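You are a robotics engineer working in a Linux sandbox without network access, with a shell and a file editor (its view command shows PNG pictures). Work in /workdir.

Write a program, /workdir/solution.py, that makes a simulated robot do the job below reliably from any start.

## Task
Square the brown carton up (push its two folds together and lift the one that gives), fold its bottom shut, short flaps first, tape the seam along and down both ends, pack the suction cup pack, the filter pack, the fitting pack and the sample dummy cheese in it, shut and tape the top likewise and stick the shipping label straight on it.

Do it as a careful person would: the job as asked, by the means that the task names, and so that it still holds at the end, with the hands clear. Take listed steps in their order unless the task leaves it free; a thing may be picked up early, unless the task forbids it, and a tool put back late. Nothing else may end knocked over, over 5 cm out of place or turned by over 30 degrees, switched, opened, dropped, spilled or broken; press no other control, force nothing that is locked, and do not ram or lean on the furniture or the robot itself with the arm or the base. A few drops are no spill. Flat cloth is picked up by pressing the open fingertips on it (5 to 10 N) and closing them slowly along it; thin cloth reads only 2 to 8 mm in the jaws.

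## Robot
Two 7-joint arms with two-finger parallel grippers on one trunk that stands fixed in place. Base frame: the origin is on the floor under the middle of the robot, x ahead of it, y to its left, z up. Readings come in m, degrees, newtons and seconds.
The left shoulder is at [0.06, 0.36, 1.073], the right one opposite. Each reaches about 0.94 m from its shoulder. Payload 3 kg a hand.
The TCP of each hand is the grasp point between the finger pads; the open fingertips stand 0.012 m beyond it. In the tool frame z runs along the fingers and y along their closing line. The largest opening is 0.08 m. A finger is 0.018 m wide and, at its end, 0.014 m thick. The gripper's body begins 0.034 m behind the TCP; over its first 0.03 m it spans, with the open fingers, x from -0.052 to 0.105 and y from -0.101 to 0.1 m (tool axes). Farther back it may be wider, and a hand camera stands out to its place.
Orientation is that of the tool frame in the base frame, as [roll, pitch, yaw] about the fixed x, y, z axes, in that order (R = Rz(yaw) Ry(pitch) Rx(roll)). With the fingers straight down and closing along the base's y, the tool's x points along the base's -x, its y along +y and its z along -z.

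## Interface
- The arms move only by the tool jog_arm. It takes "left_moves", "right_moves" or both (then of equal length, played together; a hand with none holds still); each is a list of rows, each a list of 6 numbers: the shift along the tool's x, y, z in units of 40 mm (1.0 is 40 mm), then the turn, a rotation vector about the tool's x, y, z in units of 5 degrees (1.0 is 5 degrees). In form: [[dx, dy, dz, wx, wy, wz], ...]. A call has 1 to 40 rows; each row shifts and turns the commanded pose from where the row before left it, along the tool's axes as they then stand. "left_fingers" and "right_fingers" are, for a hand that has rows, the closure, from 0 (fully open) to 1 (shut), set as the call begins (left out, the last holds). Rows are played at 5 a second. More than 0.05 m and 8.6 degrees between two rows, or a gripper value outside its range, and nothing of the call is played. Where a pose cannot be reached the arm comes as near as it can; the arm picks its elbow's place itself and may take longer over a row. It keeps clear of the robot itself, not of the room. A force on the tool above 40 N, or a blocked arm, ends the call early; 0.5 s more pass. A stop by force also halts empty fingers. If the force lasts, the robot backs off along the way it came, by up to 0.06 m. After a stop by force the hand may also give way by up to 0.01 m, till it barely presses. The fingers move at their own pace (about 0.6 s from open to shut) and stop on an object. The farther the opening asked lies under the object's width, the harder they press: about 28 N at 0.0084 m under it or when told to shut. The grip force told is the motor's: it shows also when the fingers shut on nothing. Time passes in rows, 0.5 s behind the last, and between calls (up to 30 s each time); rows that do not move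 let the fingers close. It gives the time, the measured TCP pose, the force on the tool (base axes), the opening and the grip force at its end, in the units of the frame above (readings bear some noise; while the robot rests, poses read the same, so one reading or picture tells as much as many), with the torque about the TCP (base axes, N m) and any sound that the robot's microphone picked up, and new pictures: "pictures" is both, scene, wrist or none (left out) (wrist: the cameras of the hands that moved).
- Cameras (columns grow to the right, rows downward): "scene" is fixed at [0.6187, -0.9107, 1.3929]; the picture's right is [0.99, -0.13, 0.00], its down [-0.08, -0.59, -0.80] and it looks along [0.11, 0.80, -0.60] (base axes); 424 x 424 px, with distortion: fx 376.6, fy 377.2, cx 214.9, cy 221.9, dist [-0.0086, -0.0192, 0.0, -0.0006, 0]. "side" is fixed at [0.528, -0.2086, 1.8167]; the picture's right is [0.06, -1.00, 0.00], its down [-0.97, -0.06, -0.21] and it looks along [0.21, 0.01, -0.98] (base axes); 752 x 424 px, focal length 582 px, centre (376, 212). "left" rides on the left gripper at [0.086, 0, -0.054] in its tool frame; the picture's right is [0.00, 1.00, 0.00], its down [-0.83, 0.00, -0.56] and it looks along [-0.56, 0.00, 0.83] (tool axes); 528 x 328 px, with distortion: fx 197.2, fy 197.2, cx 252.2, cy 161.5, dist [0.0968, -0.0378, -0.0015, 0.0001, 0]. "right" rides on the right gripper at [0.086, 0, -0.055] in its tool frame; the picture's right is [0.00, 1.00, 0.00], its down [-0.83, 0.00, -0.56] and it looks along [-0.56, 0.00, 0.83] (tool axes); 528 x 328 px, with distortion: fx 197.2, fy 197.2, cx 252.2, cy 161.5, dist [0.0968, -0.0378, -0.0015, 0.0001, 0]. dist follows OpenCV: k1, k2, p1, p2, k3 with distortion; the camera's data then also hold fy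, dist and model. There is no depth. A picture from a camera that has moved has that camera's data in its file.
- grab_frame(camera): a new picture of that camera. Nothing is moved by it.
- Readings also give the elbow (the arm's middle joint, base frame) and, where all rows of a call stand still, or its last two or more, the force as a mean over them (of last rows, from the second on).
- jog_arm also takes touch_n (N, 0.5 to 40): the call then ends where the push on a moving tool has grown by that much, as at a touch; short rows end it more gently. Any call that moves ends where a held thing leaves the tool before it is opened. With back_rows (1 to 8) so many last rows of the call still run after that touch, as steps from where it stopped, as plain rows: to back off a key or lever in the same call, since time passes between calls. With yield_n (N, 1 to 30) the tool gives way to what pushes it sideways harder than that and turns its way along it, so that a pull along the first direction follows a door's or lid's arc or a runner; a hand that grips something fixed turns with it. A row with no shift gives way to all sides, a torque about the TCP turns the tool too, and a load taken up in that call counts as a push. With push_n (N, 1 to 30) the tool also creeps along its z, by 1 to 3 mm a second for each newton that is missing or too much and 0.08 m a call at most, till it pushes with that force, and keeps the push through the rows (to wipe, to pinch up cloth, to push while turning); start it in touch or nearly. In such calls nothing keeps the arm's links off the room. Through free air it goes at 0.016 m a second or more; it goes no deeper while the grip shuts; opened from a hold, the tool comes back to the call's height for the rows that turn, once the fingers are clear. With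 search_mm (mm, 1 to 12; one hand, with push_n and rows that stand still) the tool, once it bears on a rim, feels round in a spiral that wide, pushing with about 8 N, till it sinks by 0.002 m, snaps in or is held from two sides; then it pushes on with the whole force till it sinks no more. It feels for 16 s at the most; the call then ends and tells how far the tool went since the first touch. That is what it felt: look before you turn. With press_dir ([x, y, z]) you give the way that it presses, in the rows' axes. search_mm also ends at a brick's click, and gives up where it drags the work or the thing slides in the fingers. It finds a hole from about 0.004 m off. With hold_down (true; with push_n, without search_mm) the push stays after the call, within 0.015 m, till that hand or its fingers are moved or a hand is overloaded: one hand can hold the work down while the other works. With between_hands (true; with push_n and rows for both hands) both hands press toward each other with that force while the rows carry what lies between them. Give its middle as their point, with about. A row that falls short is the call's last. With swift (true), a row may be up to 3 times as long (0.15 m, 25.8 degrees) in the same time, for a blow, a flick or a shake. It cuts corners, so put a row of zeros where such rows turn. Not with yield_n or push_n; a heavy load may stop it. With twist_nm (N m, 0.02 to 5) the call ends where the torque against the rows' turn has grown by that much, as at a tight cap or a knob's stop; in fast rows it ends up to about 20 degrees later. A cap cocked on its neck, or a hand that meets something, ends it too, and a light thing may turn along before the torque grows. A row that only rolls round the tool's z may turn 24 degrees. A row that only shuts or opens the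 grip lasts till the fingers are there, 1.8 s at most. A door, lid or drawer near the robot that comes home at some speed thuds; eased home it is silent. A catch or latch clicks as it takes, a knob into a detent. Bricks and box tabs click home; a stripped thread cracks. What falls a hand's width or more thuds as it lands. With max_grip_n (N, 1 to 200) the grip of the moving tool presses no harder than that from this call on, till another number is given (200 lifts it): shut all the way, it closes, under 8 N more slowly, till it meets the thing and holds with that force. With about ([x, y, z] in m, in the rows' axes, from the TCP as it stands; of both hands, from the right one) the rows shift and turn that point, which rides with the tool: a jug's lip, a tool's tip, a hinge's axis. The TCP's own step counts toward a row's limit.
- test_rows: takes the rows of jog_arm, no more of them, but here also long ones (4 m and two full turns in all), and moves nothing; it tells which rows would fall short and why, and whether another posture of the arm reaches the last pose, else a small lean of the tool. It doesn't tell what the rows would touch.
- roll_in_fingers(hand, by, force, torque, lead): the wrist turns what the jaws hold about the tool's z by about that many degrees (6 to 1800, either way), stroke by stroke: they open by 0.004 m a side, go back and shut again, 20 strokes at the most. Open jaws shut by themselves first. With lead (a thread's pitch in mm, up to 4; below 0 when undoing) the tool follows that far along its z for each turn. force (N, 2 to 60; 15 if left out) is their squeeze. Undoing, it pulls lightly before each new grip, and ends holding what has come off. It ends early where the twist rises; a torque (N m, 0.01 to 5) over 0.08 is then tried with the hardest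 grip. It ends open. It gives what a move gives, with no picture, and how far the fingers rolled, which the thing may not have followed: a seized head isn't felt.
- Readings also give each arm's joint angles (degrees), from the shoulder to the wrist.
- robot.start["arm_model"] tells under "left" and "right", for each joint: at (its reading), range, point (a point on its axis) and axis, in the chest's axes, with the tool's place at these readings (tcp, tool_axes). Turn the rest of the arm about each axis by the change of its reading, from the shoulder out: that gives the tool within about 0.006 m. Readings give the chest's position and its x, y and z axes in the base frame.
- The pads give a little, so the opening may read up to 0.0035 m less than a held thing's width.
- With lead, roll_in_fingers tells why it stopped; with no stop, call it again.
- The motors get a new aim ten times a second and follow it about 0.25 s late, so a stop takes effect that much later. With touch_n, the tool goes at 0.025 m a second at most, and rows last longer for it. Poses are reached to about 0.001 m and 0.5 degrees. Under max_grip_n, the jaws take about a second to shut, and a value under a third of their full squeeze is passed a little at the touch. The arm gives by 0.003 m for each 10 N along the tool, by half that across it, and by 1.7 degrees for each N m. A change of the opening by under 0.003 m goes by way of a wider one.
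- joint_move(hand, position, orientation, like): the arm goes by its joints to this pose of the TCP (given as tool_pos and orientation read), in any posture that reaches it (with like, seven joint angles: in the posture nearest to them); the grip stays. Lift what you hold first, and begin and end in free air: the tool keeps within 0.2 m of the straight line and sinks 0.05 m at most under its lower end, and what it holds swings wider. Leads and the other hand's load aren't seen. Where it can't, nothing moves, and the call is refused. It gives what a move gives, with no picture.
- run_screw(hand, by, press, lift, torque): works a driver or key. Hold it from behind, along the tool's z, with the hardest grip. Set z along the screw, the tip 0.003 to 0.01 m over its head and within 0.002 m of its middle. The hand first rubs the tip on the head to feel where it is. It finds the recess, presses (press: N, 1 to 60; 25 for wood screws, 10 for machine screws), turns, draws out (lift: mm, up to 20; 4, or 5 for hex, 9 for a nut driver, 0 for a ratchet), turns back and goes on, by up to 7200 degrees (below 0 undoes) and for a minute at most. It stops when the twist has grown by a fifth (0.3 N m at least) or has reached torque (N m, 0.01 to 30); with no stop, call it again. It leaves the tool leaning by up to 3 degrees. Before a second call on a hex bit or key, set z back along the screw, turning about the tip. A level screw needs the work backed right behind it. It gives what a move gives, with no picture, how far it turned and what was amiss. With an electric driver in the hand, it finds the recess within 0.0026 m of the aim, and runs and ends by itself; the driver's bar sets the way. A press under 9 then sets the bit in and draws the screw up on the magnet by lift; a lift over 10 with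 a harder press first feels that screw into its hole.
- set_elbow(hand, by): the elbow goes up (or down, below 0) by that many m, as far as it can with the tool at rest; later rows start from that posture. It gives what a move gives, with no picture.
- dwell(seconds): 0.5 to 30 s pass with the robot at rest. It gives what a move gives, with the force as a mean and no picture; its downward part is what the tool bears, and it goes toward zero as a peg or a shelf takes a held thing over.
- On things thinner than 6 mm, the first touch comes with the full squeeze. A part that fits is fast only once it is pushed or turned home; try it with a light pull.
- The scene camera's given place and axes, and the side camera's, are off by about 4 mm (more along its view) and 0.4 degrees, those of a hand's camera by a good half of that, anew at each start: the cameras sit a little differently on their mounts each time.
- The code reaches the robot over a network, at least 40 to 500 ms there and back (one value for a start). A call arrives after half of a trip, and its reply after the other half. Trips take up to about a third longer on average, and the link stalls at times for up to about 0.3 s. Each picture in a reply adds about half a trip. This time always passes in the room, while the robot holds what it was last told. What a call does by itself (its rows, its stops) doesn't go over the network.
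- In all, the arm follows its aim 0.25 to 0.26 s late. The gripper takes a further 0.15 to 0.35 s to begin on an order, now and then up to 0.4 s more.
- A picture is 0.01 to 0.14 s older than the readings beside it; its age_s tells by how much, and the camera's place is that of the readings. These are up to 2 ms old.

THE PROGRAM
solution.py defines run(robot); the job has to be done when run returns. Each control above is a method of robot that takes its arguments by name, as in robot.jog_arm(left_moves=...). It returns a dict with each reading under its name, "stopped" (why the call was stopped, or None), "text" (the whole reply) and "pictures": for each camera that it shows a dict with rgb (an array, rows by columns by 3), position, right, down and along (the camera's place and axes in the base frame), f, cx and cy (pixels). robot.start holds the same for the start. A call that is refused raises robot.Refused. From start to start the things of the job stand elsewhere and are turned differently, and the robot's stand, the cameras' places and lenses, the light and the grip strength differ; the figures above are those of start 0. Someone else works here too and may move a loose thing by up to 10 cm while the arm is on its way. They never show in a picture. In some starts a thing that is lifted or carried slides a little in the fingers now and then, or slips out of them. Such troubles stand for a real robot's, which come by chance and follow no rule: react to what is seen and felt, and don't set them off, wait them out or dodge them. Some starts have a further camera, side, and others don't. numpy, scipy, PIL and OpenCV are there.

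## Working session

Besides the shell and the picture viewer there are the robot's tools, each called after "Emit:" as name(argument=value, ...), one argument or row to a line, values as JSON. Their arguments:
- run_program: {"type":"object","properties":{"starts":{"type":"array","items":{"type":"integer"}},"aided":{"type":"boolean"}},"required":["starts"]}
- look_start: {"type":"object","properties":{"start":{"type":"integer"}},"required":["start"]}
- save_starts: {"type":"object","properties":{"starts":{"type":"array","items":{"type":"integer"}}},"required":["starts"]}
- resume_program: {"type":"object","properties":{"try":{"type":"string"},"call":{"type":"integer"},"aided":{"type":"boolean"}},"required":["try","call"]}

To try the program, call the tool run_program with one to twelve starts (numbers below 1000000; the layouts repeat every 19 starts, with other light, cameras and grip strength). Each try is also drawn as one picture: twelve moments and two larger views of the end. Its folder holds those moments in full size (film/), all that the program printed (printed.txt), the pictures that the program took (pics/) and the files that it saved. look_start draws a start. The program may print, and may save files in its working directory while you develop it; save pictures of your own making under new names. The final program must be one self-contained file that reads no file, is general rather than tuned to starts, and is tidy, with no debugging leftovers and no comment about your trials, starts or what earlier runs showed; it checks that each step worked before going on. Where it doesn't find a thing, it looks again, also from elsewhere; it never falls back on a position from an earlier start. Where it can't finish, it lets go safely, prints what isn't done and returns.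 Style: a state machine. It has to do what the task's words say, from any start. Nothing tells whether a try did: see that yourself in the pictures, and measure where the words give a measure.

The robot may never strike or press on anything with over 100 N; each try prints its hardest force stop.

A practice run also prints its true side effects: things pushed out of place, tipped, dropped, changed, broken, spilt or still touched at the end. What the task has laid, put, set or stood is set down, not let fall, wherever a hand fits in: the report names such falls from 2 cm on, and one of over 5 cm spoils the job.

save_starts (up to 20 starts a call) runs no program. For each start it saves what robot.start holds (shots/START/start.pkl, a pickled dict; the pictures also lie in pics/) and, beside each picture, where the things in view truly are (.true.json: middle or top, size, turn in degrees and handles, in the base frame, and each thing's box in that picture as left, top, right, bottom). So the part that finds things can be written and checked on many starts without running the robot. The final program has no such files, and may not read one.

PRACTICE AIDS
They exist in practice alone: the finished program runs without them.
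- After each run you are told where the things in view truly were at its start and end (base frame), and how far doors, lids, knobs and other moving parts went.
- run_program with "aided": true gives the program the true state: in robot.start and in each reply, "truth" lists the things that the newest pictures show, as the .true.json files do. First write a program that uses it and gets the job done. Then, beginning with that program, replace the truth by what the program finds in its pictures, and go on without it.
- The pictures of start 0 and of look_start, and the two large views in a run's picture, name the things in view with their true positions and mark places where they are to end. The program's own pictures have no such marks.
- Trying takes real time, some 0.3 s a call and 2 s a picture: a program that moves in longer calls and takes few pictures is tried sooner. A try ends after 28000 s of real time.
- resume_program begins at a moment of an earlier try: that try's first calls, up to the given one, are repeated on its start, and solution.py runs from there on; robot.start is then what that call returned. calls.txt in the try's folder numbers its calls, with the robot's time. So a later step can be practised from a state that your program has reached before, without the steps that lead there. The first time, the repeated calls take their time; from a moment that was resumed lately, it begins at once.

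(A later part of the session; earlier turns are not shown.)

View /workdir/v/m0.png

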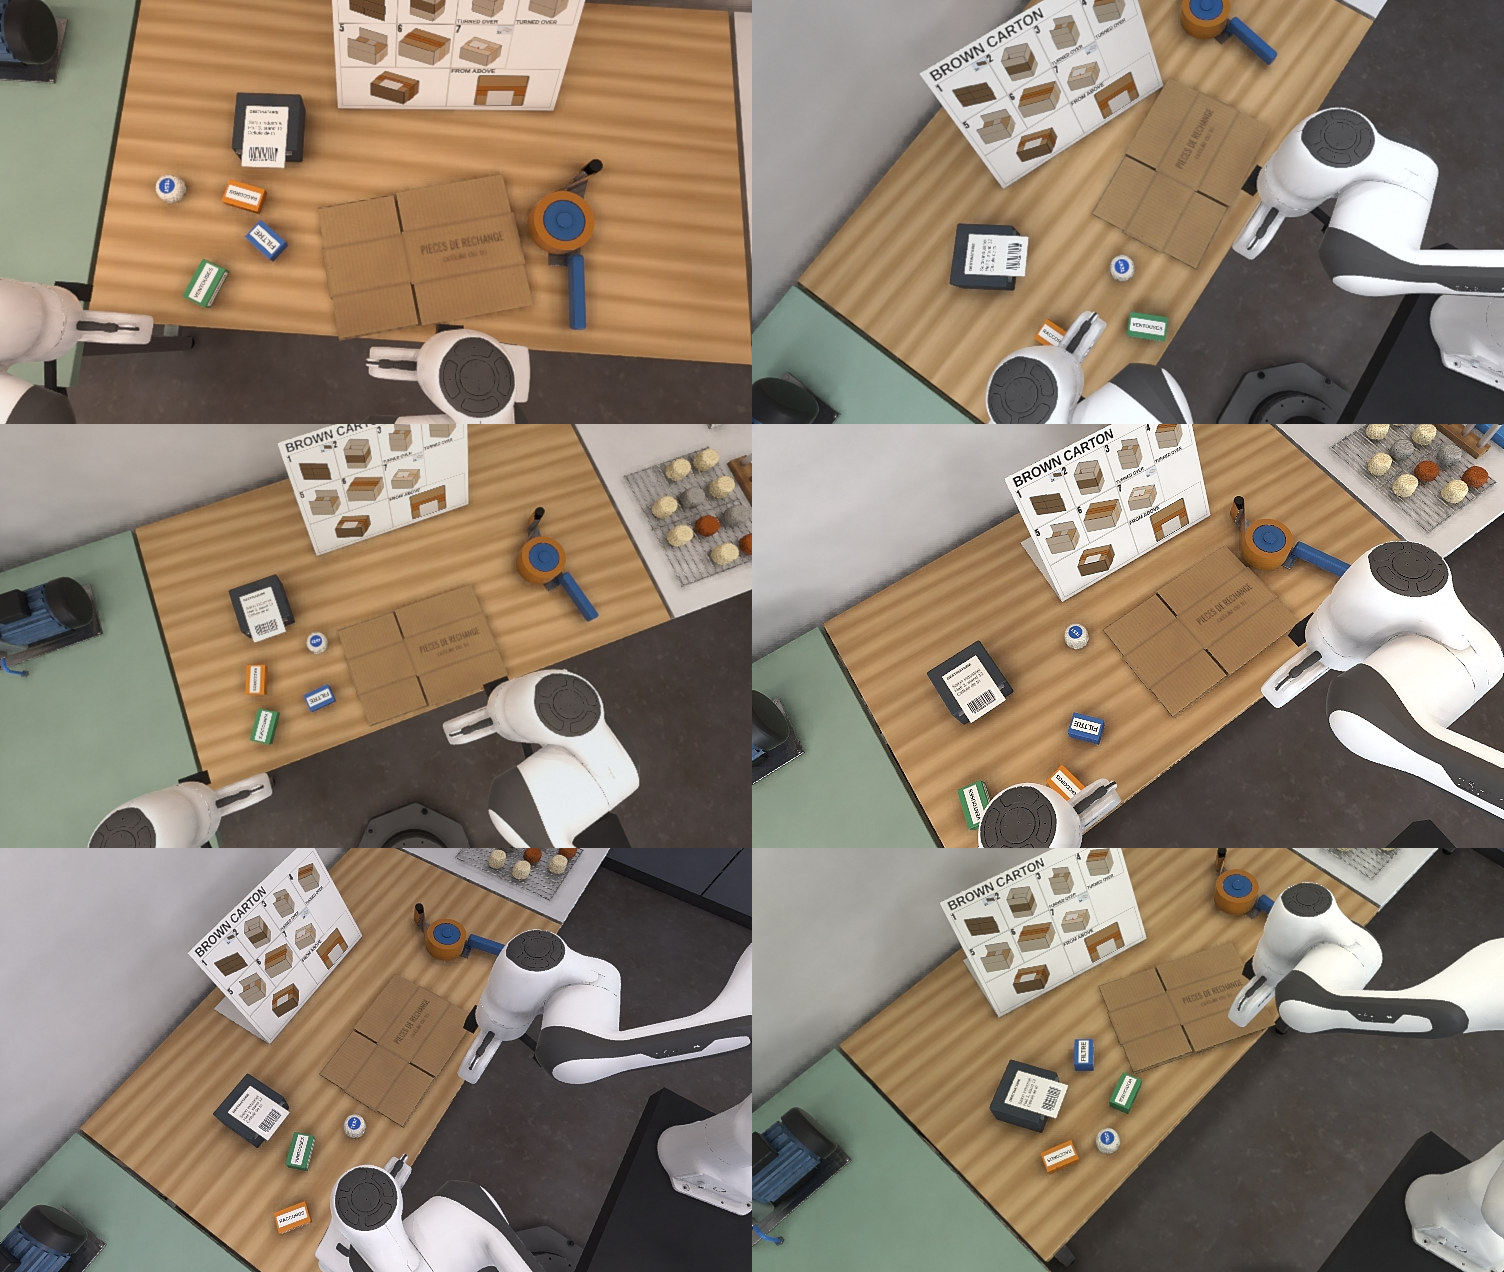

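View /workdir/v/m1.png

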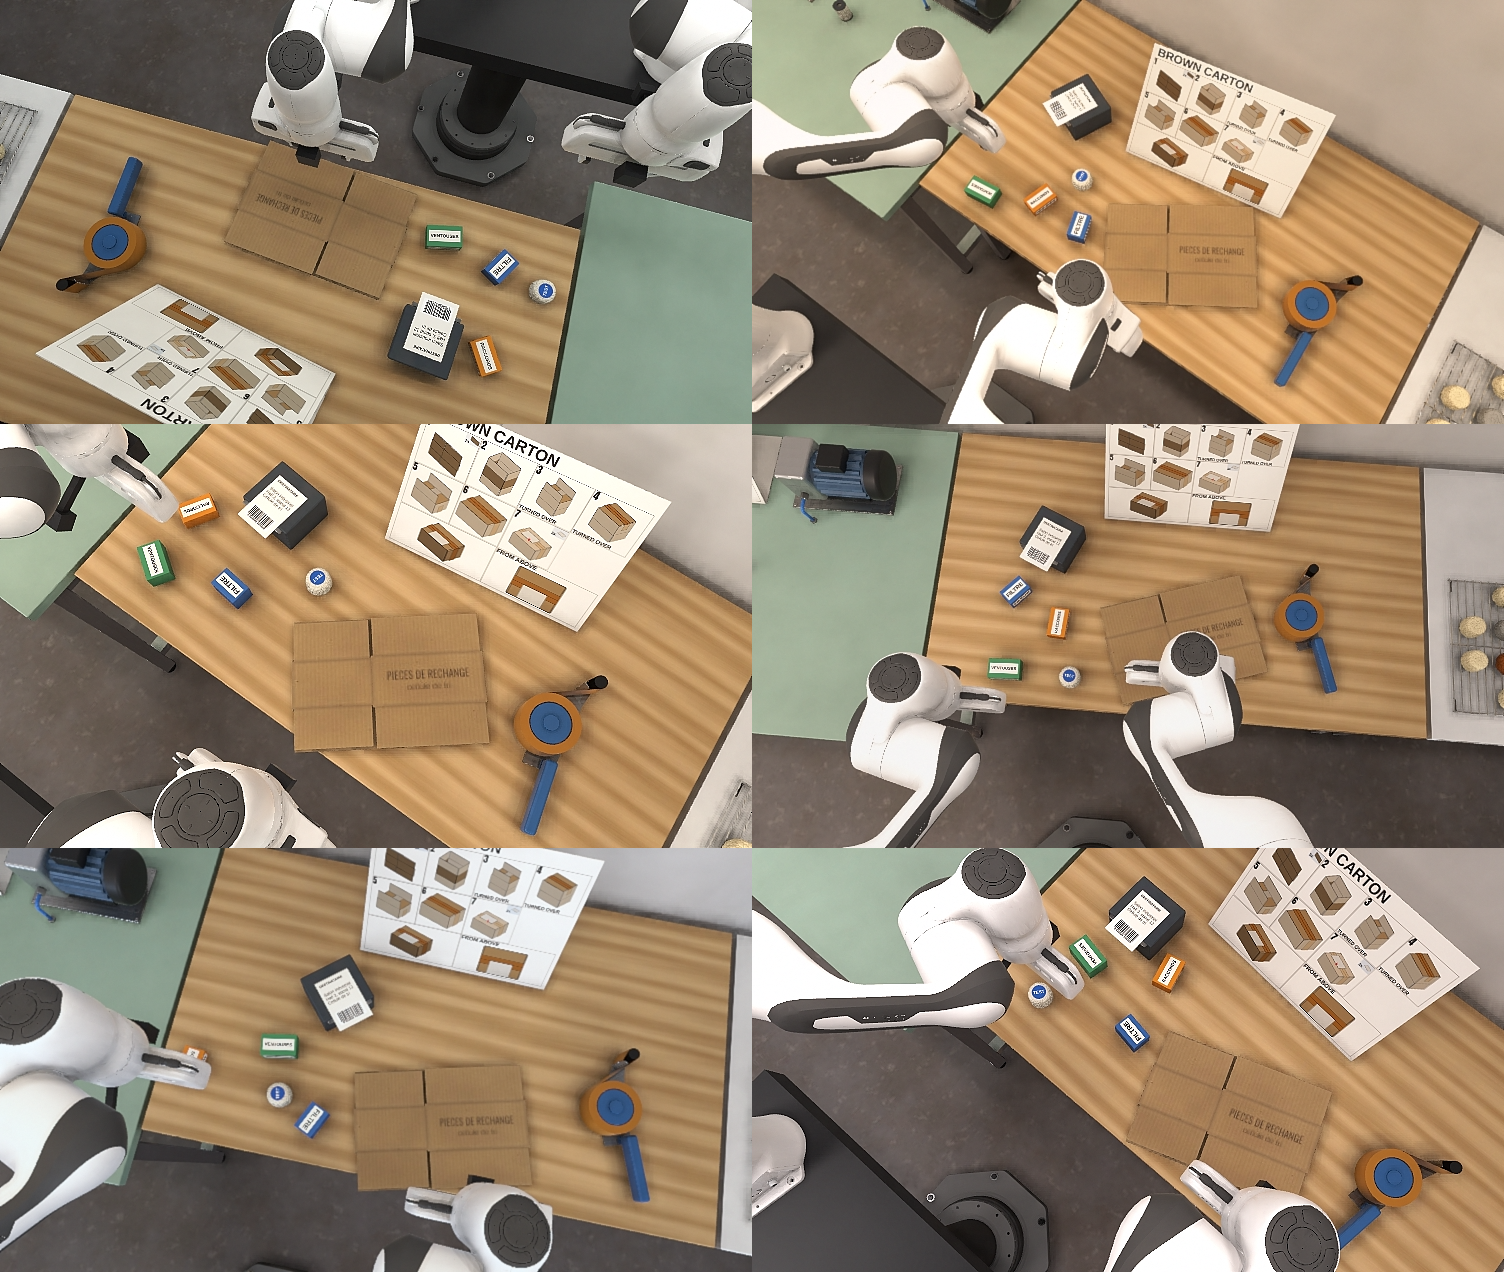

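View /workdir/v/m2.png

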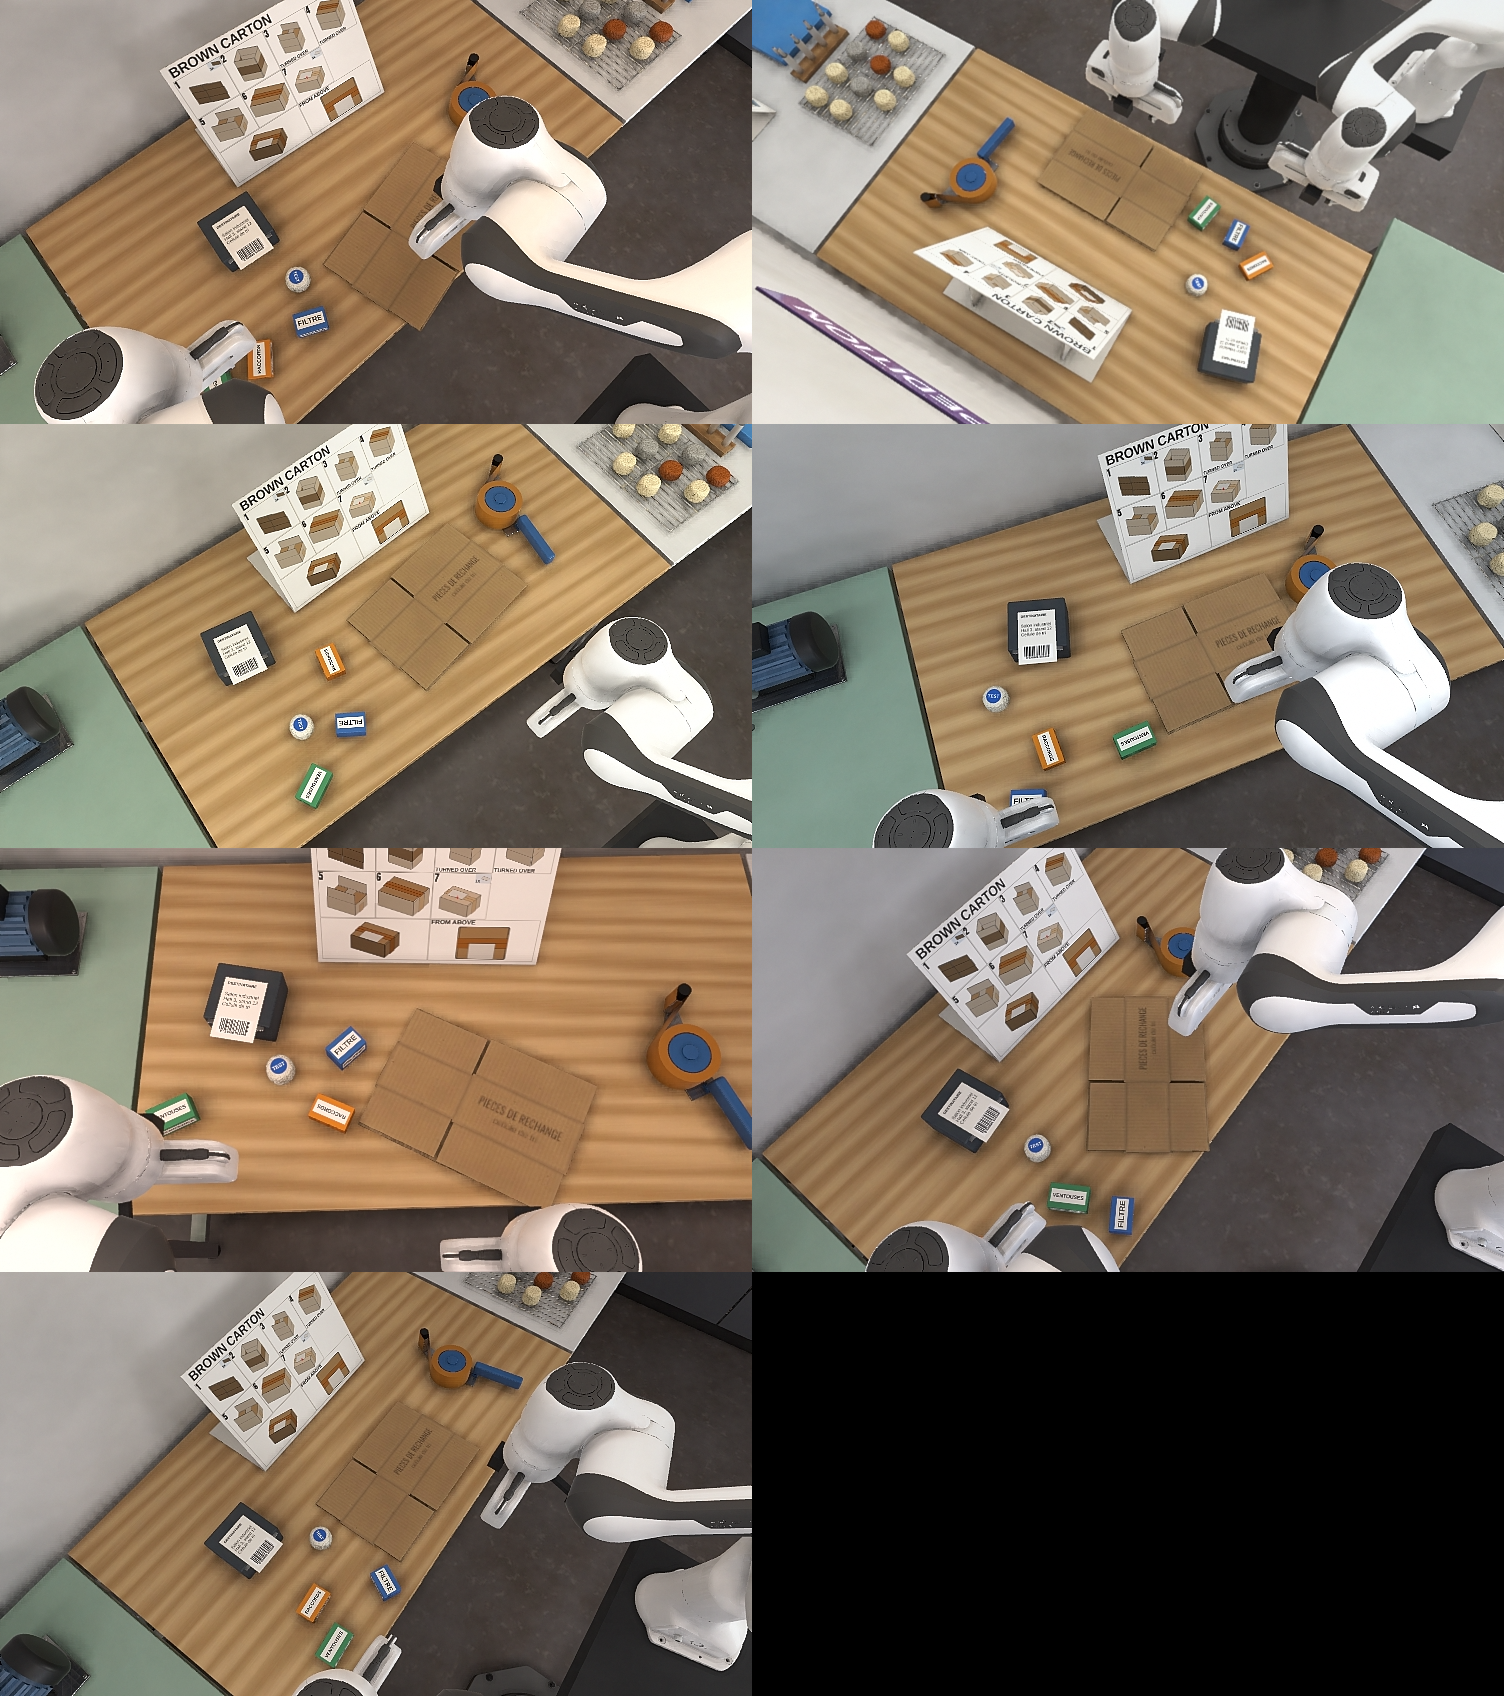

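```bash
cd /workdir; grep -h -o '"name": "[^"]*"' shots/*/pics/*.true.json | sort | uniq -c; python3 -c "
import json,pickle
for s in range(19):
    d=pickle.load(open(f'shots/{s}/start.pkl','rb'))
    print(s, d['left_tool_pos'], d['right_tool_pos'], d['chest position'], d['pictures']['scene']['position'], d['pictures']['side']['position'], d['pictures']['left']['f'],d['pictures']['right']['f'],d['pictures']['scene']['f'])
    for c in ['side','scene','left','right']:
        for t in json.load(open(f'shots/{s}/pics/000_{c}.true.json'))['things']:
            if 'gun' in t['name'] or 'tape' in t['name']: print('    ',c,t)
"
```

```text
      8 "name": "blue tape gun"
     76 "name": "brown carton back bottom flap"
     44 "name": "brown carton back top flap"
     72 "name": "brown carton back wall"
     76 "name": "brown carton front bottom flap"
     52 "name": "brown carton front top flap"
     76 "name": "brown carton inside"
     76 "name": "brown carton left bottom flap"
     52 "name": "brown carton left top flap"
     76 "name": "brown carton left wall"
     56 "name": "brown carton right bottom flap"
      8 "name": "brown carton right top flap"
     40 "name": "brown carton right wall"
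     72 "name": "brown carton"
     76 "name": "filter pack"
     76 "name": "fitting pack"
     24 "name": "label feeder"
     76 "name": "sample dummy cheese"
     76 "name": "shipping label"
     76 "name": "suction cup pack"
0 [0.5217, 0.184, 0.9994] [0.5015, -0.3004, 0.9834] [0.0, 0.0, 1.0731] [ 0.6187 -0.9107  1.3929] [ 0.528  -0.2086  1.8167] 197.2 197.2 376.6
1 [0.6551, 0.1372, 0.9828] [0.5314, -0.2543, 0.9974] [0.0, -0.0002, 1.073] [ 0.9656 -0.6849  1.5401] [0.5973 0.0419 1.7733] 197.2 197.2 468.0
2 [0.5156, 0.2423, 1.054] [0.4892, -0.2427, 1.0573] [0.0001, -0.0002, 1.0727] [ 0.4684 -0.923   1.8407] [ 0.5413 -0.0384  1.8221] 197.2 197.2 551.0
3 [0.5248, 0.0707, 0.9902] [0.491, -0.3583, 1.0642] [0.0001, 0.0, 1.0732] [ 0.5706 -0.8841  1.4803] [0.445  0.0082 1.7678] 197.2 197.2 419.2
4 [0.5787, 0.1785, 0.9771] [0.5637, -0.1935, 1.0199] [-0.0001, 0.0001, 1.0729] [ 0.5816 -0.7706  1.4698] [0.531  0.2286 1.7577] 197.2 197.2 387.8
5 [0.4151, 0.5838, 1.0564] [0.5775, -0.3375, 1.0208] [0.0001, 0.0001, 1.073] [0.3926 0.7963 1.6369] [0.3938 0.2356 1.9619] 197.2 197.2 583.9
6 [0.5101, 0.1459, 1.0484] [0.5922, -0.33, 0.9954] [-0.0002, 0.0, 1.0731] [0.4312 0.295  1.6676] [ 0.8854 -0.1482  1.8067] 197.2 197.2 454.7
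7 [0.6221, 0.187, 1.053] [0.464, -0.2289, 1.0098] [-0.0, 0.0, 1.0731] [ 0.5745 -0.708   1.5726] [ 0.3379 -0.3905  2.0743] 197.2 197.2 451.5
8 [0.6645, 0.107, 1.0682] [0.4325, -0.319, 1.0462] [0.0001, -0.0001, 1.0729] [ 0.2572 -1.3693  1.9954] [ 0.5177 -0.4261  1.7919] 197.2 197.2 583.9
9 [0.4961, 0.2338, 1.0674] [0.5759, -0.1704, 0.9989] [-0.0001, 0.0, 1.0729] [0.5379 0.5682 1.5215] [ 0.4067 -0.0867  2.127 ] 197.2 197.2 493.8
     side {'name': 'blue tape gun', 'centre': [0.757, -0.485, 0.769], 'size': [0.307, 0.125, 0.058], 'yaw': 17.0, 'tilt': 0, 'foot_top_z': [0.74, 0.798], 'handles': [[0.672, -0.529, 0.769]], 'box': [522, 140, 585, 270]}
     scene {'name': 'blue tape gun', 'centre': [0.757, -0.485, 0.769], 'size': [0.307, 0.125, 0.058], 'yaw': 17.0, 'tilt': 0, 'foot_top_z': [0.74, 0.798], 'handles': [[0.672, -0.529, 0.769]], 'box': [244, 88, 358, 137]}
     left {'name': 'blue tape gun', 'centre': [0.757, -0.485, 0.769], 'size': [0.307, 0.125, 0.058], 'yaw': 17.0, 'tilt': 0, 'foot_top_z': [0.74, 0.798], 'handles': [[0.672, -0.529, 0.769]], 'box': [-73, 148, 6, 249]}
     right {'name': 'blue tape gun', 'centre': [0.757, -0.485, 0.769], 'size': [0.307, 0.125, 0.058], 'yaw': 17.0, 'tilt': 0, 'foot_top_z': [0.74, 0.798], 'handles': [[0.672, -0.529, 0.769]], 'box': [-13, 116, 139, 254]}
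10 [0.6711, 0.12, 1.0813] [0.5642, -0.3825, 0.9892] [-0.0001, -0.0001, 1.0729] [ 0.5052 -1.1131  1.705 ] [ 0.5937 -0.2261  1.8096] 197.2 197.2 528.1
11 [0.6557, 0.121, 0.9842] [0.5529, -0.3741, 1.0382] [0.0, -0.0001, 1.0731] [ 0.503  -0.8951  1.4233] [ 0.5074 -0.2073  1.8107] 197.2 197.2 438.7
12 [0.6212, 0.1491, 1.0763] [0.5641, -0.291, 1.0513] [-0.0001, -0.0, 1.0731] [-0.0706 -1.2429  1.8919] [ 0.4469 -0.0085  1.7699] 197.2 197.2 583.9
13 [0.5789, 0.1814, 0.9996] [0.6249, -0.2174, 1.0609] [0.0001, 0.0, 1.073] [ 0.2616 -0.9018  1.7652] [1.1225 0.0589 2.0781] 197.2 197.2 583.9
14 [0.4143, 0.5858, 1.0032] [0.4215, -0.332, 1.0039] [0.0, 0.0001, 1.073] [ 0.5167 -0.8326  1.5896] [0.3991 0.0964 1.9668] 197.2 197.2 462.3
15 [0.5429, 0.1977, 1.0137] [0.6014, -0.2755, 1.0516] [0.0002, -0.0001, 1.0729] [ 0.6335 -0.9446  1.404 ] [0.4657 0.0265 1.7814] 197.2 197.2 407.6
16 [0.5519, 0.149, 1.0655] [0.4518, -0.2782, 0.9764] [0.0001, -0.0, 1.073] [ 0.5291 -0.6677  1.5693] [ 0.4507 -0.0979  1.7566] 197.2 197.2 431.7
17 [0.6338, 0.2719, 1.0466] [0.6403, -0.2352, 1.0771] [0.0002, 0.0001, 1.0729] [ 0.3164 -0.5248  1.5972] [0.4803 0.1835 1.7725] 197.2 197.2 410.1
     side {'name': 'blue tape gun', 'centre': [0.81, -0.512, 0.769], 'size': [0.307, 0.125, 0.058], 'yaw': 30.0, 'tilt': 0, 'foot_top_z': [0.74, 0.798], 'handles': [[0.738, -0.574, 0.769]], 'box': [384, 68, 444, 129]}
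     scene {'name': 'blue tape gun', 'centre': [0.81, -0.512, 0.769], 'size': [0.307, 0.125, 0.058], 'yaw': 30.0, 'tilt': 0, 'foot_top_z': [0.74, 0.798], 'handles': [[0.738, -0.574, 0.769]], 'box': [334, 253, 396, 391]}
     left {'name': 'blue tape gun', 'centre': [0.81, -0.512, 0.769], 'size': [0.307, 0.125, 0.058], 'yaw': 30.0, 'tilt': 0, 'foot_top_z': [0.74, 0.798], 'handles': [[0.738, -0.574, 0.769]], 'box': [-73, 160, -36, 236]}
     right {'name': 'blue tape gun', 'centre': [0.81, -0.512, 0.769], 'size': [0.307, 0.125, 0.058], 'yaw': 30.0, 'tilt': 0, 'foot_top_z': [0.74, 0.798], 'handles': [[0.738, -0.574, 0.769]], 'box': [34, 102, 168, 217]}
18 [0.5048, 0.1853, 1.0674] [0.4795, -0.2459, 1.0494] [-0.0002, 0.0001, 1.0731] [ 0.5994 -0.7059  1.6026] [0.4935 0.1402 1.743 ] 197.2 197.2 449.8
```

```bash
cd /workdir; cat > lib0.py <<'EOF'
import numpy as np, json, time
from scipy.spatial.transform import Rotation as Rot
np.set_printoptions(precision=4, suppress=True, linewidth=160)
def rpy(o): return Rot.from_euler('xyz', o, degrees=True).as_matrix()
def rot(axis, deg):
    a=np.array(axis,float); return Rot.from_rotvec(a/np.linalg.norm(a)*np.radians(deg)).as_matrix()
X,Y,Z=np.eye(3)
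DOWN=np.diag([-1.,1,-1])
class Rig:
    def __init__(s, robot):
        s.r=robot; s.last=robot.start; s.truth={}
        s.note(robot.start)
        s.cmd={h:s.meas(h) for h in ('left','right')}
    def note(s,o):
        s.last=o
        t=o.get('truth')
        if t:
            for x in (t['things'] if isinstance(t,dict) else t): s.truth[x['name']]=x
    def meas(s,h): return np.array(s.last[h+'_tool_pos']), rpy(s.last[h+'_orientation'])
    def F(s,h): return np.array(s.last[h+'_contact_force'])
    def show(s,tag=''):
        o=s.last
        print(f"[{tag}] t={o['time']:.1f} stop={o['stopped']}")
        for h in ('left','right'):
            print('   ',h[0],o[h+'_tool_pos'],o[h+'_orientation'],'F',o[h+'_contact_force'],'T',o[h+'_ft_torque'],'w',o[h+'_grip_width'],o[h+'_grasp_force'],'q',o[h+'_joint angles'])
    def rows(s,p,R,path):
        out=[]
        for q,S in path:
            out.append([*(R.T@(q-p)/0.04),*(np.degrees(Rot.from_matrix(R.T@S).as_rotvec())/5)]); p,R=q,S
        return [[float(x) for x in r] for r in out]
    def move(s,left=None,right=None,step=0.03,ang=8,lf=None,rf=None,**kw):
        T={h:v for h,v in (('left',left),('right',right)) if v is not None}
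        T={h:(v if isinstance(v,list) else [v]) for h,v in T.items()}
        n=max(len(v) for v in T.values())
        start={h:s.cmd[h] for h in T}; paths={h:[] for h in T}; cur=dict(start)
        for i in range(n):
            k=1
            for h,v in T.items():
                q,S=v[min(i,len(v)-1)]; p,R=cur[h]
                k=max(k,int(np.ceil(np.linalg.norm(np.array(q)-p)/step-1e-6)),int(np.ceil(np.degrees(Rot.from_matrix(R.T@S).magnitude())/ang-1e-6)))
            for h,v in T.items():
                q,S=v[min(i,len(v)-1)]; q=np.array(q,float); p,R=cur[h]; w=Rot.from_matrix(R.T@S).as_rotvec()
                paths[h]+=[(p+(q-p)*j/k,R@Rot.from_rotvec(w*j/k).as_matrix()) for j in range(1,k+1)]; cur[h]=(q,S)
        N=len(next(iter(paths.values())))
        for a in range(0,N,40):
            args=dict(kw)
            if a+40<N: args.pop('pictures',None)
            for h in T:
                args[h+'_moves']=s.rows(*s.cmd[h],paths[h][a:a+40])
            if lf is not None: args['left_fingers']=lf
            if rf is not None: args['right_fingers']=rf
            o=s.r.jog_arm(**args); s.note(o)
            for h in T:
                s.cmd[h]=paths[h][a:a+40][-1] if not o['stopped'] else s.meas(h)
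            if o['stopped']:
                print('STOP',o['stopped']); break
        return o
    def grab(s,c):
        o=s.r.grab_frame(camera=c)
        t=o.get('truth')
        if t:
            for x in (t['things'] if isinstance(t,dict) else t): s.truth[x['name']]=x
        return o['pictures'][c]
def lookat(eye,target,up=Z):
    a=np.array(target,float)-eye; a/=np.linalg.norm(a)
    r=np.cross(a,up); r/=np.linalg.norm(r); d=np.cross(a,r)
    C=np.array([[0,1,0],[-.8271,0,-.5621],[-.5621,0,.8271]]).T
    R=np.array([r,d,a]).T@C.T
    R=Rot.from_matrix(R).as_matrix()
    return np.array(eye)-R@np.array([.086,0,-.0545]),R
EOF
cat > solution.py <<'EOF'
import os,sys
print(os.getcwd(), os.listdir('.'), __file__ if '__file__' in globals() else None)
from lib0 import *
def run(robot):
    g=Rig(robot)
    print(type(robot.start['truth']), str(robot.start['truth'])[:300])
    print([m for m in dir(robot) if not m.startswith('_')])
    o=g.move(right=lookat(np.array([.78,-.33,1.05]),[1.0,-.33,.86]),pictures='wrist'); g.show('board'); print(o['text'])
    g.move(right=(np.array([.7,-.5,.98]),DOWN))
    o=g.move(right=lookat(np.array([.72,-.56,.93]),[.8,-.56,.76]),pictures='wrist'); g.show('gun')
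    o=g.move(right=lookat(np.array([.82,-.57,.90]),[.83,-.57,.76],up=X),pictures='wrist'); g.show('gun')
    o=g.move(left=lookat(np.array([.70,.017,.92]),[.86,.017,.81]),pictures='wrist'); g.show('label')
    print(o['text'])
    print(g.truth.keys())
EOF
```

```text
(no output)
```

Emit:
run_program(
  starts=[0],
  aided=true,
)

```text
start 0: the program crashed; ended at 0 s after 0 calls; force stops 0; side effects: none; picture: runs/002_start0/film.png
truly, at the start (base frame, m): brown carton middle [0.667, -0.21, 0.742], turned -76.0 degrees; suction cup pack middle [0.607, 0.105, 0.758], turned -22.0 degrees; brown carton inside top [0.627, -0.22, 0.818], turned -76.0 degrees; filter pack middle [0.691, 0.004, 0.76], turned 52.0 degrees; fitting pack middle [0.772, 0.056, 0.754], turned 77.0 degrees; sample dummy cheese middle [0.779, 0.196, 0.758], turned -177.0 degrees; shipping label middle [0.872, 0.017, 0.815], turned -88.0 degrees; brown carton front bottom flap middle [0.584, -0.231, 0.742], turned to 0.0 degrees (shut 90.0, open 0.0); brown carton left bottom flap middle [0.58, -0.201, 0.748], turned to 0.0 degrees (shut 90.0, open 0.0); brown carton back bottom flap middle [0.62, -0.376, 0.751], turned to 0.0 degrees (shut 90.0, open 0.0); brown carton right bottom flap middle [0.631, -0.405, 0.744], turned to -0.0 degrees (shut 90.0, open 0.0); brown carton left wall middle [0.66, -0.181, 0.748], turned to 2.0 degrees (shut 90.0, open 0.0); brown carton back wall middle [0.704, -0.355, 0.751], turned to 178.0 degrees (shut 90.0, open 0.0); brown carton left top flap middle [0.74, -0.161, 0.748], turned to 0.0 degrees (shut 90.0, open 0.0); brown carton front top flap middle [0.751, -0.189, 0.742], turned to 0.0 degrees (shut 90.0, open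 0.0); brown carton back top flap middle [0.788, -0.334, 0.751], turned to 0.0 degrees (shut 90.0, open 0.0)
truly, at the end (base frame, m): brown carton middle [0.667, -0.21, 0.742], turned -76.0 degrees; suction cup pack middle [0.607, 0.105, 0.758], turned -22.0 degrees; brown carton inside top [0.627, -0.22, 0.818], turned -76.0 degrees; filter pack middle [0.691, 0.004, 0.76], turned 52.0 degrees; fitting pack middle [0.772, 0.056, 0.754], turned 77.0 degrees; sample dummy cheese middle [0.779, 0.196, 0.758], turned -177.0 degrees; shipping label middle [0.872, 0.017, 0.815], turned -88.0 degrees; brown carton front bottom flap middle [0.584, -0.231, 0.742], turned to 0.0 degrees (shut 90.0, open 0.0); brown carton left bottom flap middle [0.58, -0.201, 0.748], turned to 0.0 degrees (shut 90.0, open 0.0); brown carton back bottom flap middle [0.62, -0.376, 0.751], turned to 0.0 degrees (shut 90.0, open 0.0); brown carton right bottom flap middle [0.631, -0.405, 0.744], turned to -0.0 degrees (shut 90.0, open 0.0); brown carton left wall middle [0.66, -0.181, 0.748], turned to 2.0 degrees (shut 90.0, open 0.0); brown carton back wall middle [0.704, -0.355, 0.751], turned to 178.0 degrees (shut 90.0, open 0.0); brown carton left top flap middle [0.74, -0.161, 0.748], turned to 0.0 degrees (shut 90.0, open 0.0); brown carton front top flap middle [0.751, -0.189, 0.742], turned to 0.0 degrees (shut 90.0, open 0.0); brown carton back top flap middle [0.788, -0.334, 0.751], turned to 0.0 degrees (shut 90.0, open 0.0)
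truly, parts that move: brown carton front bottom flap turns from 90 (shut) to 0 (open) degrees: 0 at the start, 0 to 0 on the way, 0 at the end; brown carton left bottom flap turns from 90 (shut) to 0 (open) degrees: 0 at the start, 0 to 0 on the way, 0 at the end; brown carton back bottom flap turns from 90 (shut) to 0 (open) degrees: 0 at the start, 0 to 0 on the way, 0 at the end; brown carton right bottom flap turns from 90 (shut) to 0 (open) degrees: -0 at the start, -0 to -0 on the way, -0 at the end; brown carton left wall turns from 90 (shut) to 0 (open) degrees: 2 at the start, 2 to 2 on the way, 2 at the end; brown carton back wall turns from 90 (shut) to 0 (open) degrees: 178 at the start, 178 to 178 on the way, 178 at the end; brown carton left top flap turns from 90 (shut) to 0 (open) degrees: 0 at the start, 0 to 0 on the way, 0 at the end; brown carton front top flap turns from 90 (shut) to 0 (open) degrees: 0 at the start, 0 to 0 on the way, 0 at the end
/workdir/runs/002_start0 ['.link', 'solution.py', 'printed.txt', 'pics'] solution.py
Traceback (most recent call last):
  File "solution.py", line 3, in <module>
    from lib0 import *
ModuleNotFoundError: No module named 'lib0'
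```

```bash
cd /workdir; cat > e1.py <<'EOF'
def run(robot):
    g=Rig(robot)
    print(type(robot.start['truth']), str(robot.start['truth'])[:100])
    print([m for m in dir(robot) if not m.startswith('_')])
    o=g.move(right=lookat(np.array([.78,-.33,1.05]),[1.0,-.33,.86]),pictures='wrist'); g.show('board')
    g.move(right=(np.array([.7,-.5,.98]),DOWN))
    o=g.move(right=lookat(np.array([.72,-.56,.93]),[.8,-.56,.76]),pictures='wrist'); g.show('gun')
    o=g.move(right=lookat(np.array([.80,-.57,.92]),[.83,-.57,.76],up=X),pictures='wrist'); g.show('gun')
    o=g.move(left=lookat(np.array([.70,.017,.94]),[.86,.017,.81]),pictures='wrist'); g.show('label')
    print(o['text'])
    print(g.truth.keys())
EOF
cat lib0.py e1.py > solution.py
```

```text
(no output)
```

Emit:
run_program(
  starts=[0],
  aided=true,
)

```text
start 0: the program ran to its end; ended at 17 s after 5 calls; force stops 0; side effects: none; picture: runs/003_start0/film.png
truly, at the start (base frame, m): brown carton middle [0.667, -0.21, 0.742], turned -76.0 degrees; suction cup pack middle [0.607, 0.105, 0.758], turned -22.0 degrees; brown carton inside top [0.627, -0.22, 0.818], turned -76.0 degrees; filter pack middle [0.691, 0.004, 0.76], turned 52.0 degrees; fitting pack middle [0.772, 0.056, 0.754], turned 77.0 degrees; sample dummy cheese middle [0.779, 0.196, 0.758], turned -177.0 degrees; shipping label middle [0.872, 0.017, 0.815], turned -88.0 degrees; brown carton front bottom flap middle [0.584, -0.231, 0.742], turned to 0.0 degrees (shut 90.0, open 0.0); brown carton left bottom flap middle [0.58, -0.201, 0.748], turned to 0.0 degrees (shut 90.0, open 0.0); brown carton back bottom flap middle [0.62, -0.376, 0.751], turned to 0.0 degrees (shut 90.0, open 0.0); brown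 carton right bottom flap middle [0.631, -0.405, 0.744], turned to -0.0 degrees (shut 90.0, open 0.0); brown carton left wall middle [0.66, -0.181, 0.748], turned to 2.0 degrees (shut 90.0, open 0.0); brown carton back wall middle [0.704, -0.355, 0.751], turned to 178.0 degrees (shut 90.0, open 0.0); brown carton left top flap middle [0.74, -0.161, 0.748], turned to 0.0 degrees (shut 90.0, open 0.0); brown carton front top flap middle [0.751, -0.189, 0.742], turned to 0.0 degrees (shut 90.0, open 0.0); brown carton back top flap middle [0.788, -0.334, 0.751], turned to 0.0 degrees (shut 90.0, open 0.0)
truly, at the end (base frame, m): brown carton middle [0.667, -0.21, 0.742], turned -76.0 degrees; suction cup pack middle [0.607, 0.105, 0.758], turned -22.0 degrees; brown carton inside top [0.627, -0.22, 0.818], turned -76.0 degrees; filter pack middle [0.691, 0.004, 0.76], turned 52.0 degrees; fitting pack middle [0.772, 0.056, 0.754], turned 77.0 degrees; sample dummy cheese middle [0.779, 0.196, 0.758], turned -177.0 degrees; shipping label middle [0.872, 0.017, 0.815], turned -88.0 degrees; leaflet middle [1.071, -0.308, 0.873], turned -87.0 degrees; brown carton back top flap middle [0.788, -0.334, 0.751], turned to 0.0 degrees (shut 90.0, open 0.0); brown carton right top flap middle [0.791, -0.365, 0.744], turned to -0.0 degrees (shut 90.0, open 0.0); brown carton front top flap middle [0.751, -0.189, 0.742], turned to 0.0 degrees (shut 90.0, open 0.0); label feeder middle [0.898, 0.017, 0.777], turned -88.0 degrees; brown carton left top flap middle [0.74, -0.161, 0.748], turned to 0.0 degrees (shut 90.0, open 0.0); brown carton back wall middle [0.704, -0.355, 0.751], turned to 178.0 degrees (shut 90.0, open 0.0); brown carton left wall middle [0.66, -0.181, 0.748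], turned to 2.0 degrees (shut 90.0, open 0.0); brown carton left bottom flap middle [0.58, -0.201, 0.748], turned to 0.0 degrees (shut 90.0, open 0.0)
truly, parts that move: brown carton front bottom flap turns from 90 (shut) to 0 (open) degrees: 0 at the start, 0 to 0 on the way, 0 at the end; brown carton left bottom flap turns from 90 (shut) to 0 (open) degrees: 0 at the start, 0 to 0 on the way, 0 at the end; brown carton back bottom flap turns from 90 (shut) to 0 (open) degrees: 0 at the start, 0 to 0 on the way, 0 at the end; brown carton right bottom flap turns from 90 (shut) to 0 (open) degrees: -0 at the start, -0 to -0 on the way, -0 at the end; brown carton left wall turns from 90 (shut) to 0 (open) degrees: 2 at the start, 2 to 2 on the way, 2 at the end; brown carton back wall turns from 90 (shut) to 0 (open) degrees: 178 at the start, 178 to 178 on the way, 178 at the end; brown carton left top flap turns from 90 (shut) to 0 (open) degrees: 0 at the start, 0 to 0 on the way, 0 at the end; brown carton front top flap turns from 90 (shut) to 0 (open) degrees: 0 at the start, 0 to 0 on the way, 0 at the end
 0.05] w 0.0801 0.1 q [16.4, 32.2, -13.6, 106.1, -164.2, 40.3, 2.7]
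[gun] t=10.8 stop=None
    l [0.5217, 0.1841, 0.9994] [-180.0, 0.0, -180.0] F [-0.3, -0.2, -0.3] T [-0.02, 0.0, 0.01] w 0.0802 0.0 q [15.0, -3.9, 5.9, 134.5, 0.5, 49.4, 20.4]
    r [0.9378, -0.29, 0.9292] [-164.2, 21.6, -165.6] F [0.2, -0.4, -0.3] T [-0.01, 0.0, 0.02] w 0.0801 0.2 q [1.7, 76.0, 19.5, 25.4, -35.9, 58.4, 4.8]
[gun] t=12.4 stop=None
    l [0.5217, 0.184, 0.9994] [-180.0, 0.0, -180.0] F [-0.1, -0.7, 0.0] T [0.0, 0.04, -0.03] w 0.0802 0.1 q [15.0, -3.9, 5.9, 134.5, 0.5, 49.4, 20.4]
    r [0.9399, -0.2946, 0.8746] [-161.9, 35.5, -160.6] F [0.3, 0.1, -1.0] T [0.0, 0.01, 0.02] w 0.0801 0.1 q [-3.4, 66.7, 12.9, 55.8, -44.3, 24.1, 19.6]
[label] t=16.5 stop=None
    l [0.68, 0.0671, 0.8935] [-116.4, -52.9, -102.9] F [-0.5, -0.2, 0.3] T [0.04, 0.04, -0.01] w 0.0802 0.1 q [17.5, 30.0, 6.3, 116.4, 164.1, 40.8, -28.1]
    r [0.9398, -0.2946, 0.8745] [-161.9, 35.4, -160.6] F [-0.6, -0.1, 0.2] T [0.0, 0.0, 0.03] w 0.0801 0.1 q [-3.5, 66.7, 13.0, 55.7, -44.2, 24.2, 19.4]
time: 16.5
left_tool_pos: [0.68, 0.0671, 0.8935]
left_orientation: [-116.4, -52.9, -102.9]
left_contact_force: [-0.5, -0.2, 0.3]
left_ft_torque: [0.04, 0.04, -0.01]
left_grip_width: 0.0802
left_grasp_force: 0.1
left_joint angles: [17.5, 30.0, 6.3, 116.4, 164.1, 40.8, -28.1]
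left_elbow: [0.2779, 0.2843, 1.3051]
left hand out of reach, approached as far as the arm can: row 17 (row 17: joint 5 at its end (1 is at the shoulder); short by 0.011 m and 7.0 degrees)
right_tool_pos: [0.9398, -0.2946, 0.8745]
right_orientation: [-161.9, 35.4, -160.6]
right_contact_force: [-0.6, -0.1, 0.2]
right_ft_torque: [0.0, 0.0, 0.03]
right_grip_width: 0.0801
right_grasp_force: 0.1
right_joint angles: [-3.5, 66.7, 13.0, 55.7, -44.2, 24.2, 19.4]
right_elbow: [0.3863, -0.3597, 1.1235]
left joints allow a turn about the tool's z of: [200.0, -150.0]
chest position: [0.0, -0.0001, 1.0731]
chest axes: [[1.0, -0.0001, 0.0], [0.0001, 1.0, 0.0001], [0.0, -0.0001, 1.0]]
dict_keys(['brown carton', 'suction cup pack', 'brown carton inside', 'filter pack', 'fitting pack', 'sample dummy cheese', 'shipping label', 'brown carton front bottom flap', 'brown carton left bottom flap', 'brown carton back bottom flap', 'brown carton right bottom flap', 'brown carton left wall', 'brown carton back wall', 'brown carton left top flap', 'brown carton front top flap', 'brown carton back top flap', 'brown carton right top flap', 'blue tape gun', 'leaflet', 'label feeder'])
```

```bash
cd /workdir; ls runs/003_start0 runs/003_start0/pics; cat runs/003_start0/calls.txt; head -5 runs/003_start0/printed.txt; python3 -c "
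from PIL import Image
import glob
fs=sorted(glob.glob('runs/003_start0/pics/*.png')); print(fs)
fs=[f for f in fs if '000_' not in f]
W=Image.new('RGB',(528*3,328*3))
W.paste(Image.open(fs[0]).resize((1056,656),Image.LANCZOS),(0,0))
for i,f in enumerate(fs[1:]): W.paste(Image.open(f),(1056,328*i))
W.save('v/a.png')
"
```

```text
runs/003_start0:
calls.txt
film
film.png
pics
printed.txt
solution.py

runs/003_start0/pics:
000_left.json
000_left.png
000_right.json
000_right.png
000_scene.json
000_scene.png
000_side.json
000_side.png
001_right.json
001_right.png
004_right.json
004_right.png
006_right.json
006_right.png
007_left.json
007_left.png
1 5.1 s jog_arm
2 6.0 s jog_arm
3 10.8 s jog_arm
4 12.4 s jog_arm
5 16.5 s jog_arm
<class 'list'> [{'name': 'brown carton', 'centre': [0.667, -0.21, 0.742], 'size': [0.21, 0.096, 0.004], 'yaw': -76.
['Refused', 'start']
[board] t=5.1 stop=None
    l [0.5219, 0.1831, 0.9993] [-180.0, 0.0, 179.9] F [-0.5, -0.4, -0.5] T [0.05, -0.02, 0.03] w 0.0802 0.0 q [15.0, -3.9, 5.9, 134.5, 0.5, 49.4, 20.4]
    r [0.8076, -0.3307, 0.9599] [-137.6, -80.7, -49.1] F [0.7, 0.6, 0.1] T [0.04, -0.01, 0.05] w 0.0801 0.1 q [16.4, 32.2, -13.6, 106.1, -164.2, 40.3, 2.7]
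['runs/003_start0/pics/000_left.png', 'runs/003_start0/pics/000_right.png', 'runs/003_start0/pics/000_scene.png', 'runs/003_start0/pics/000_side.png', 'runs/003_start0/pics/001_right.png', 'runs/003_start0/pics/004_right.png', 'runs/003_start0/pics/006_right.png', 'runs/003_start0/pics/007_left.png']
```

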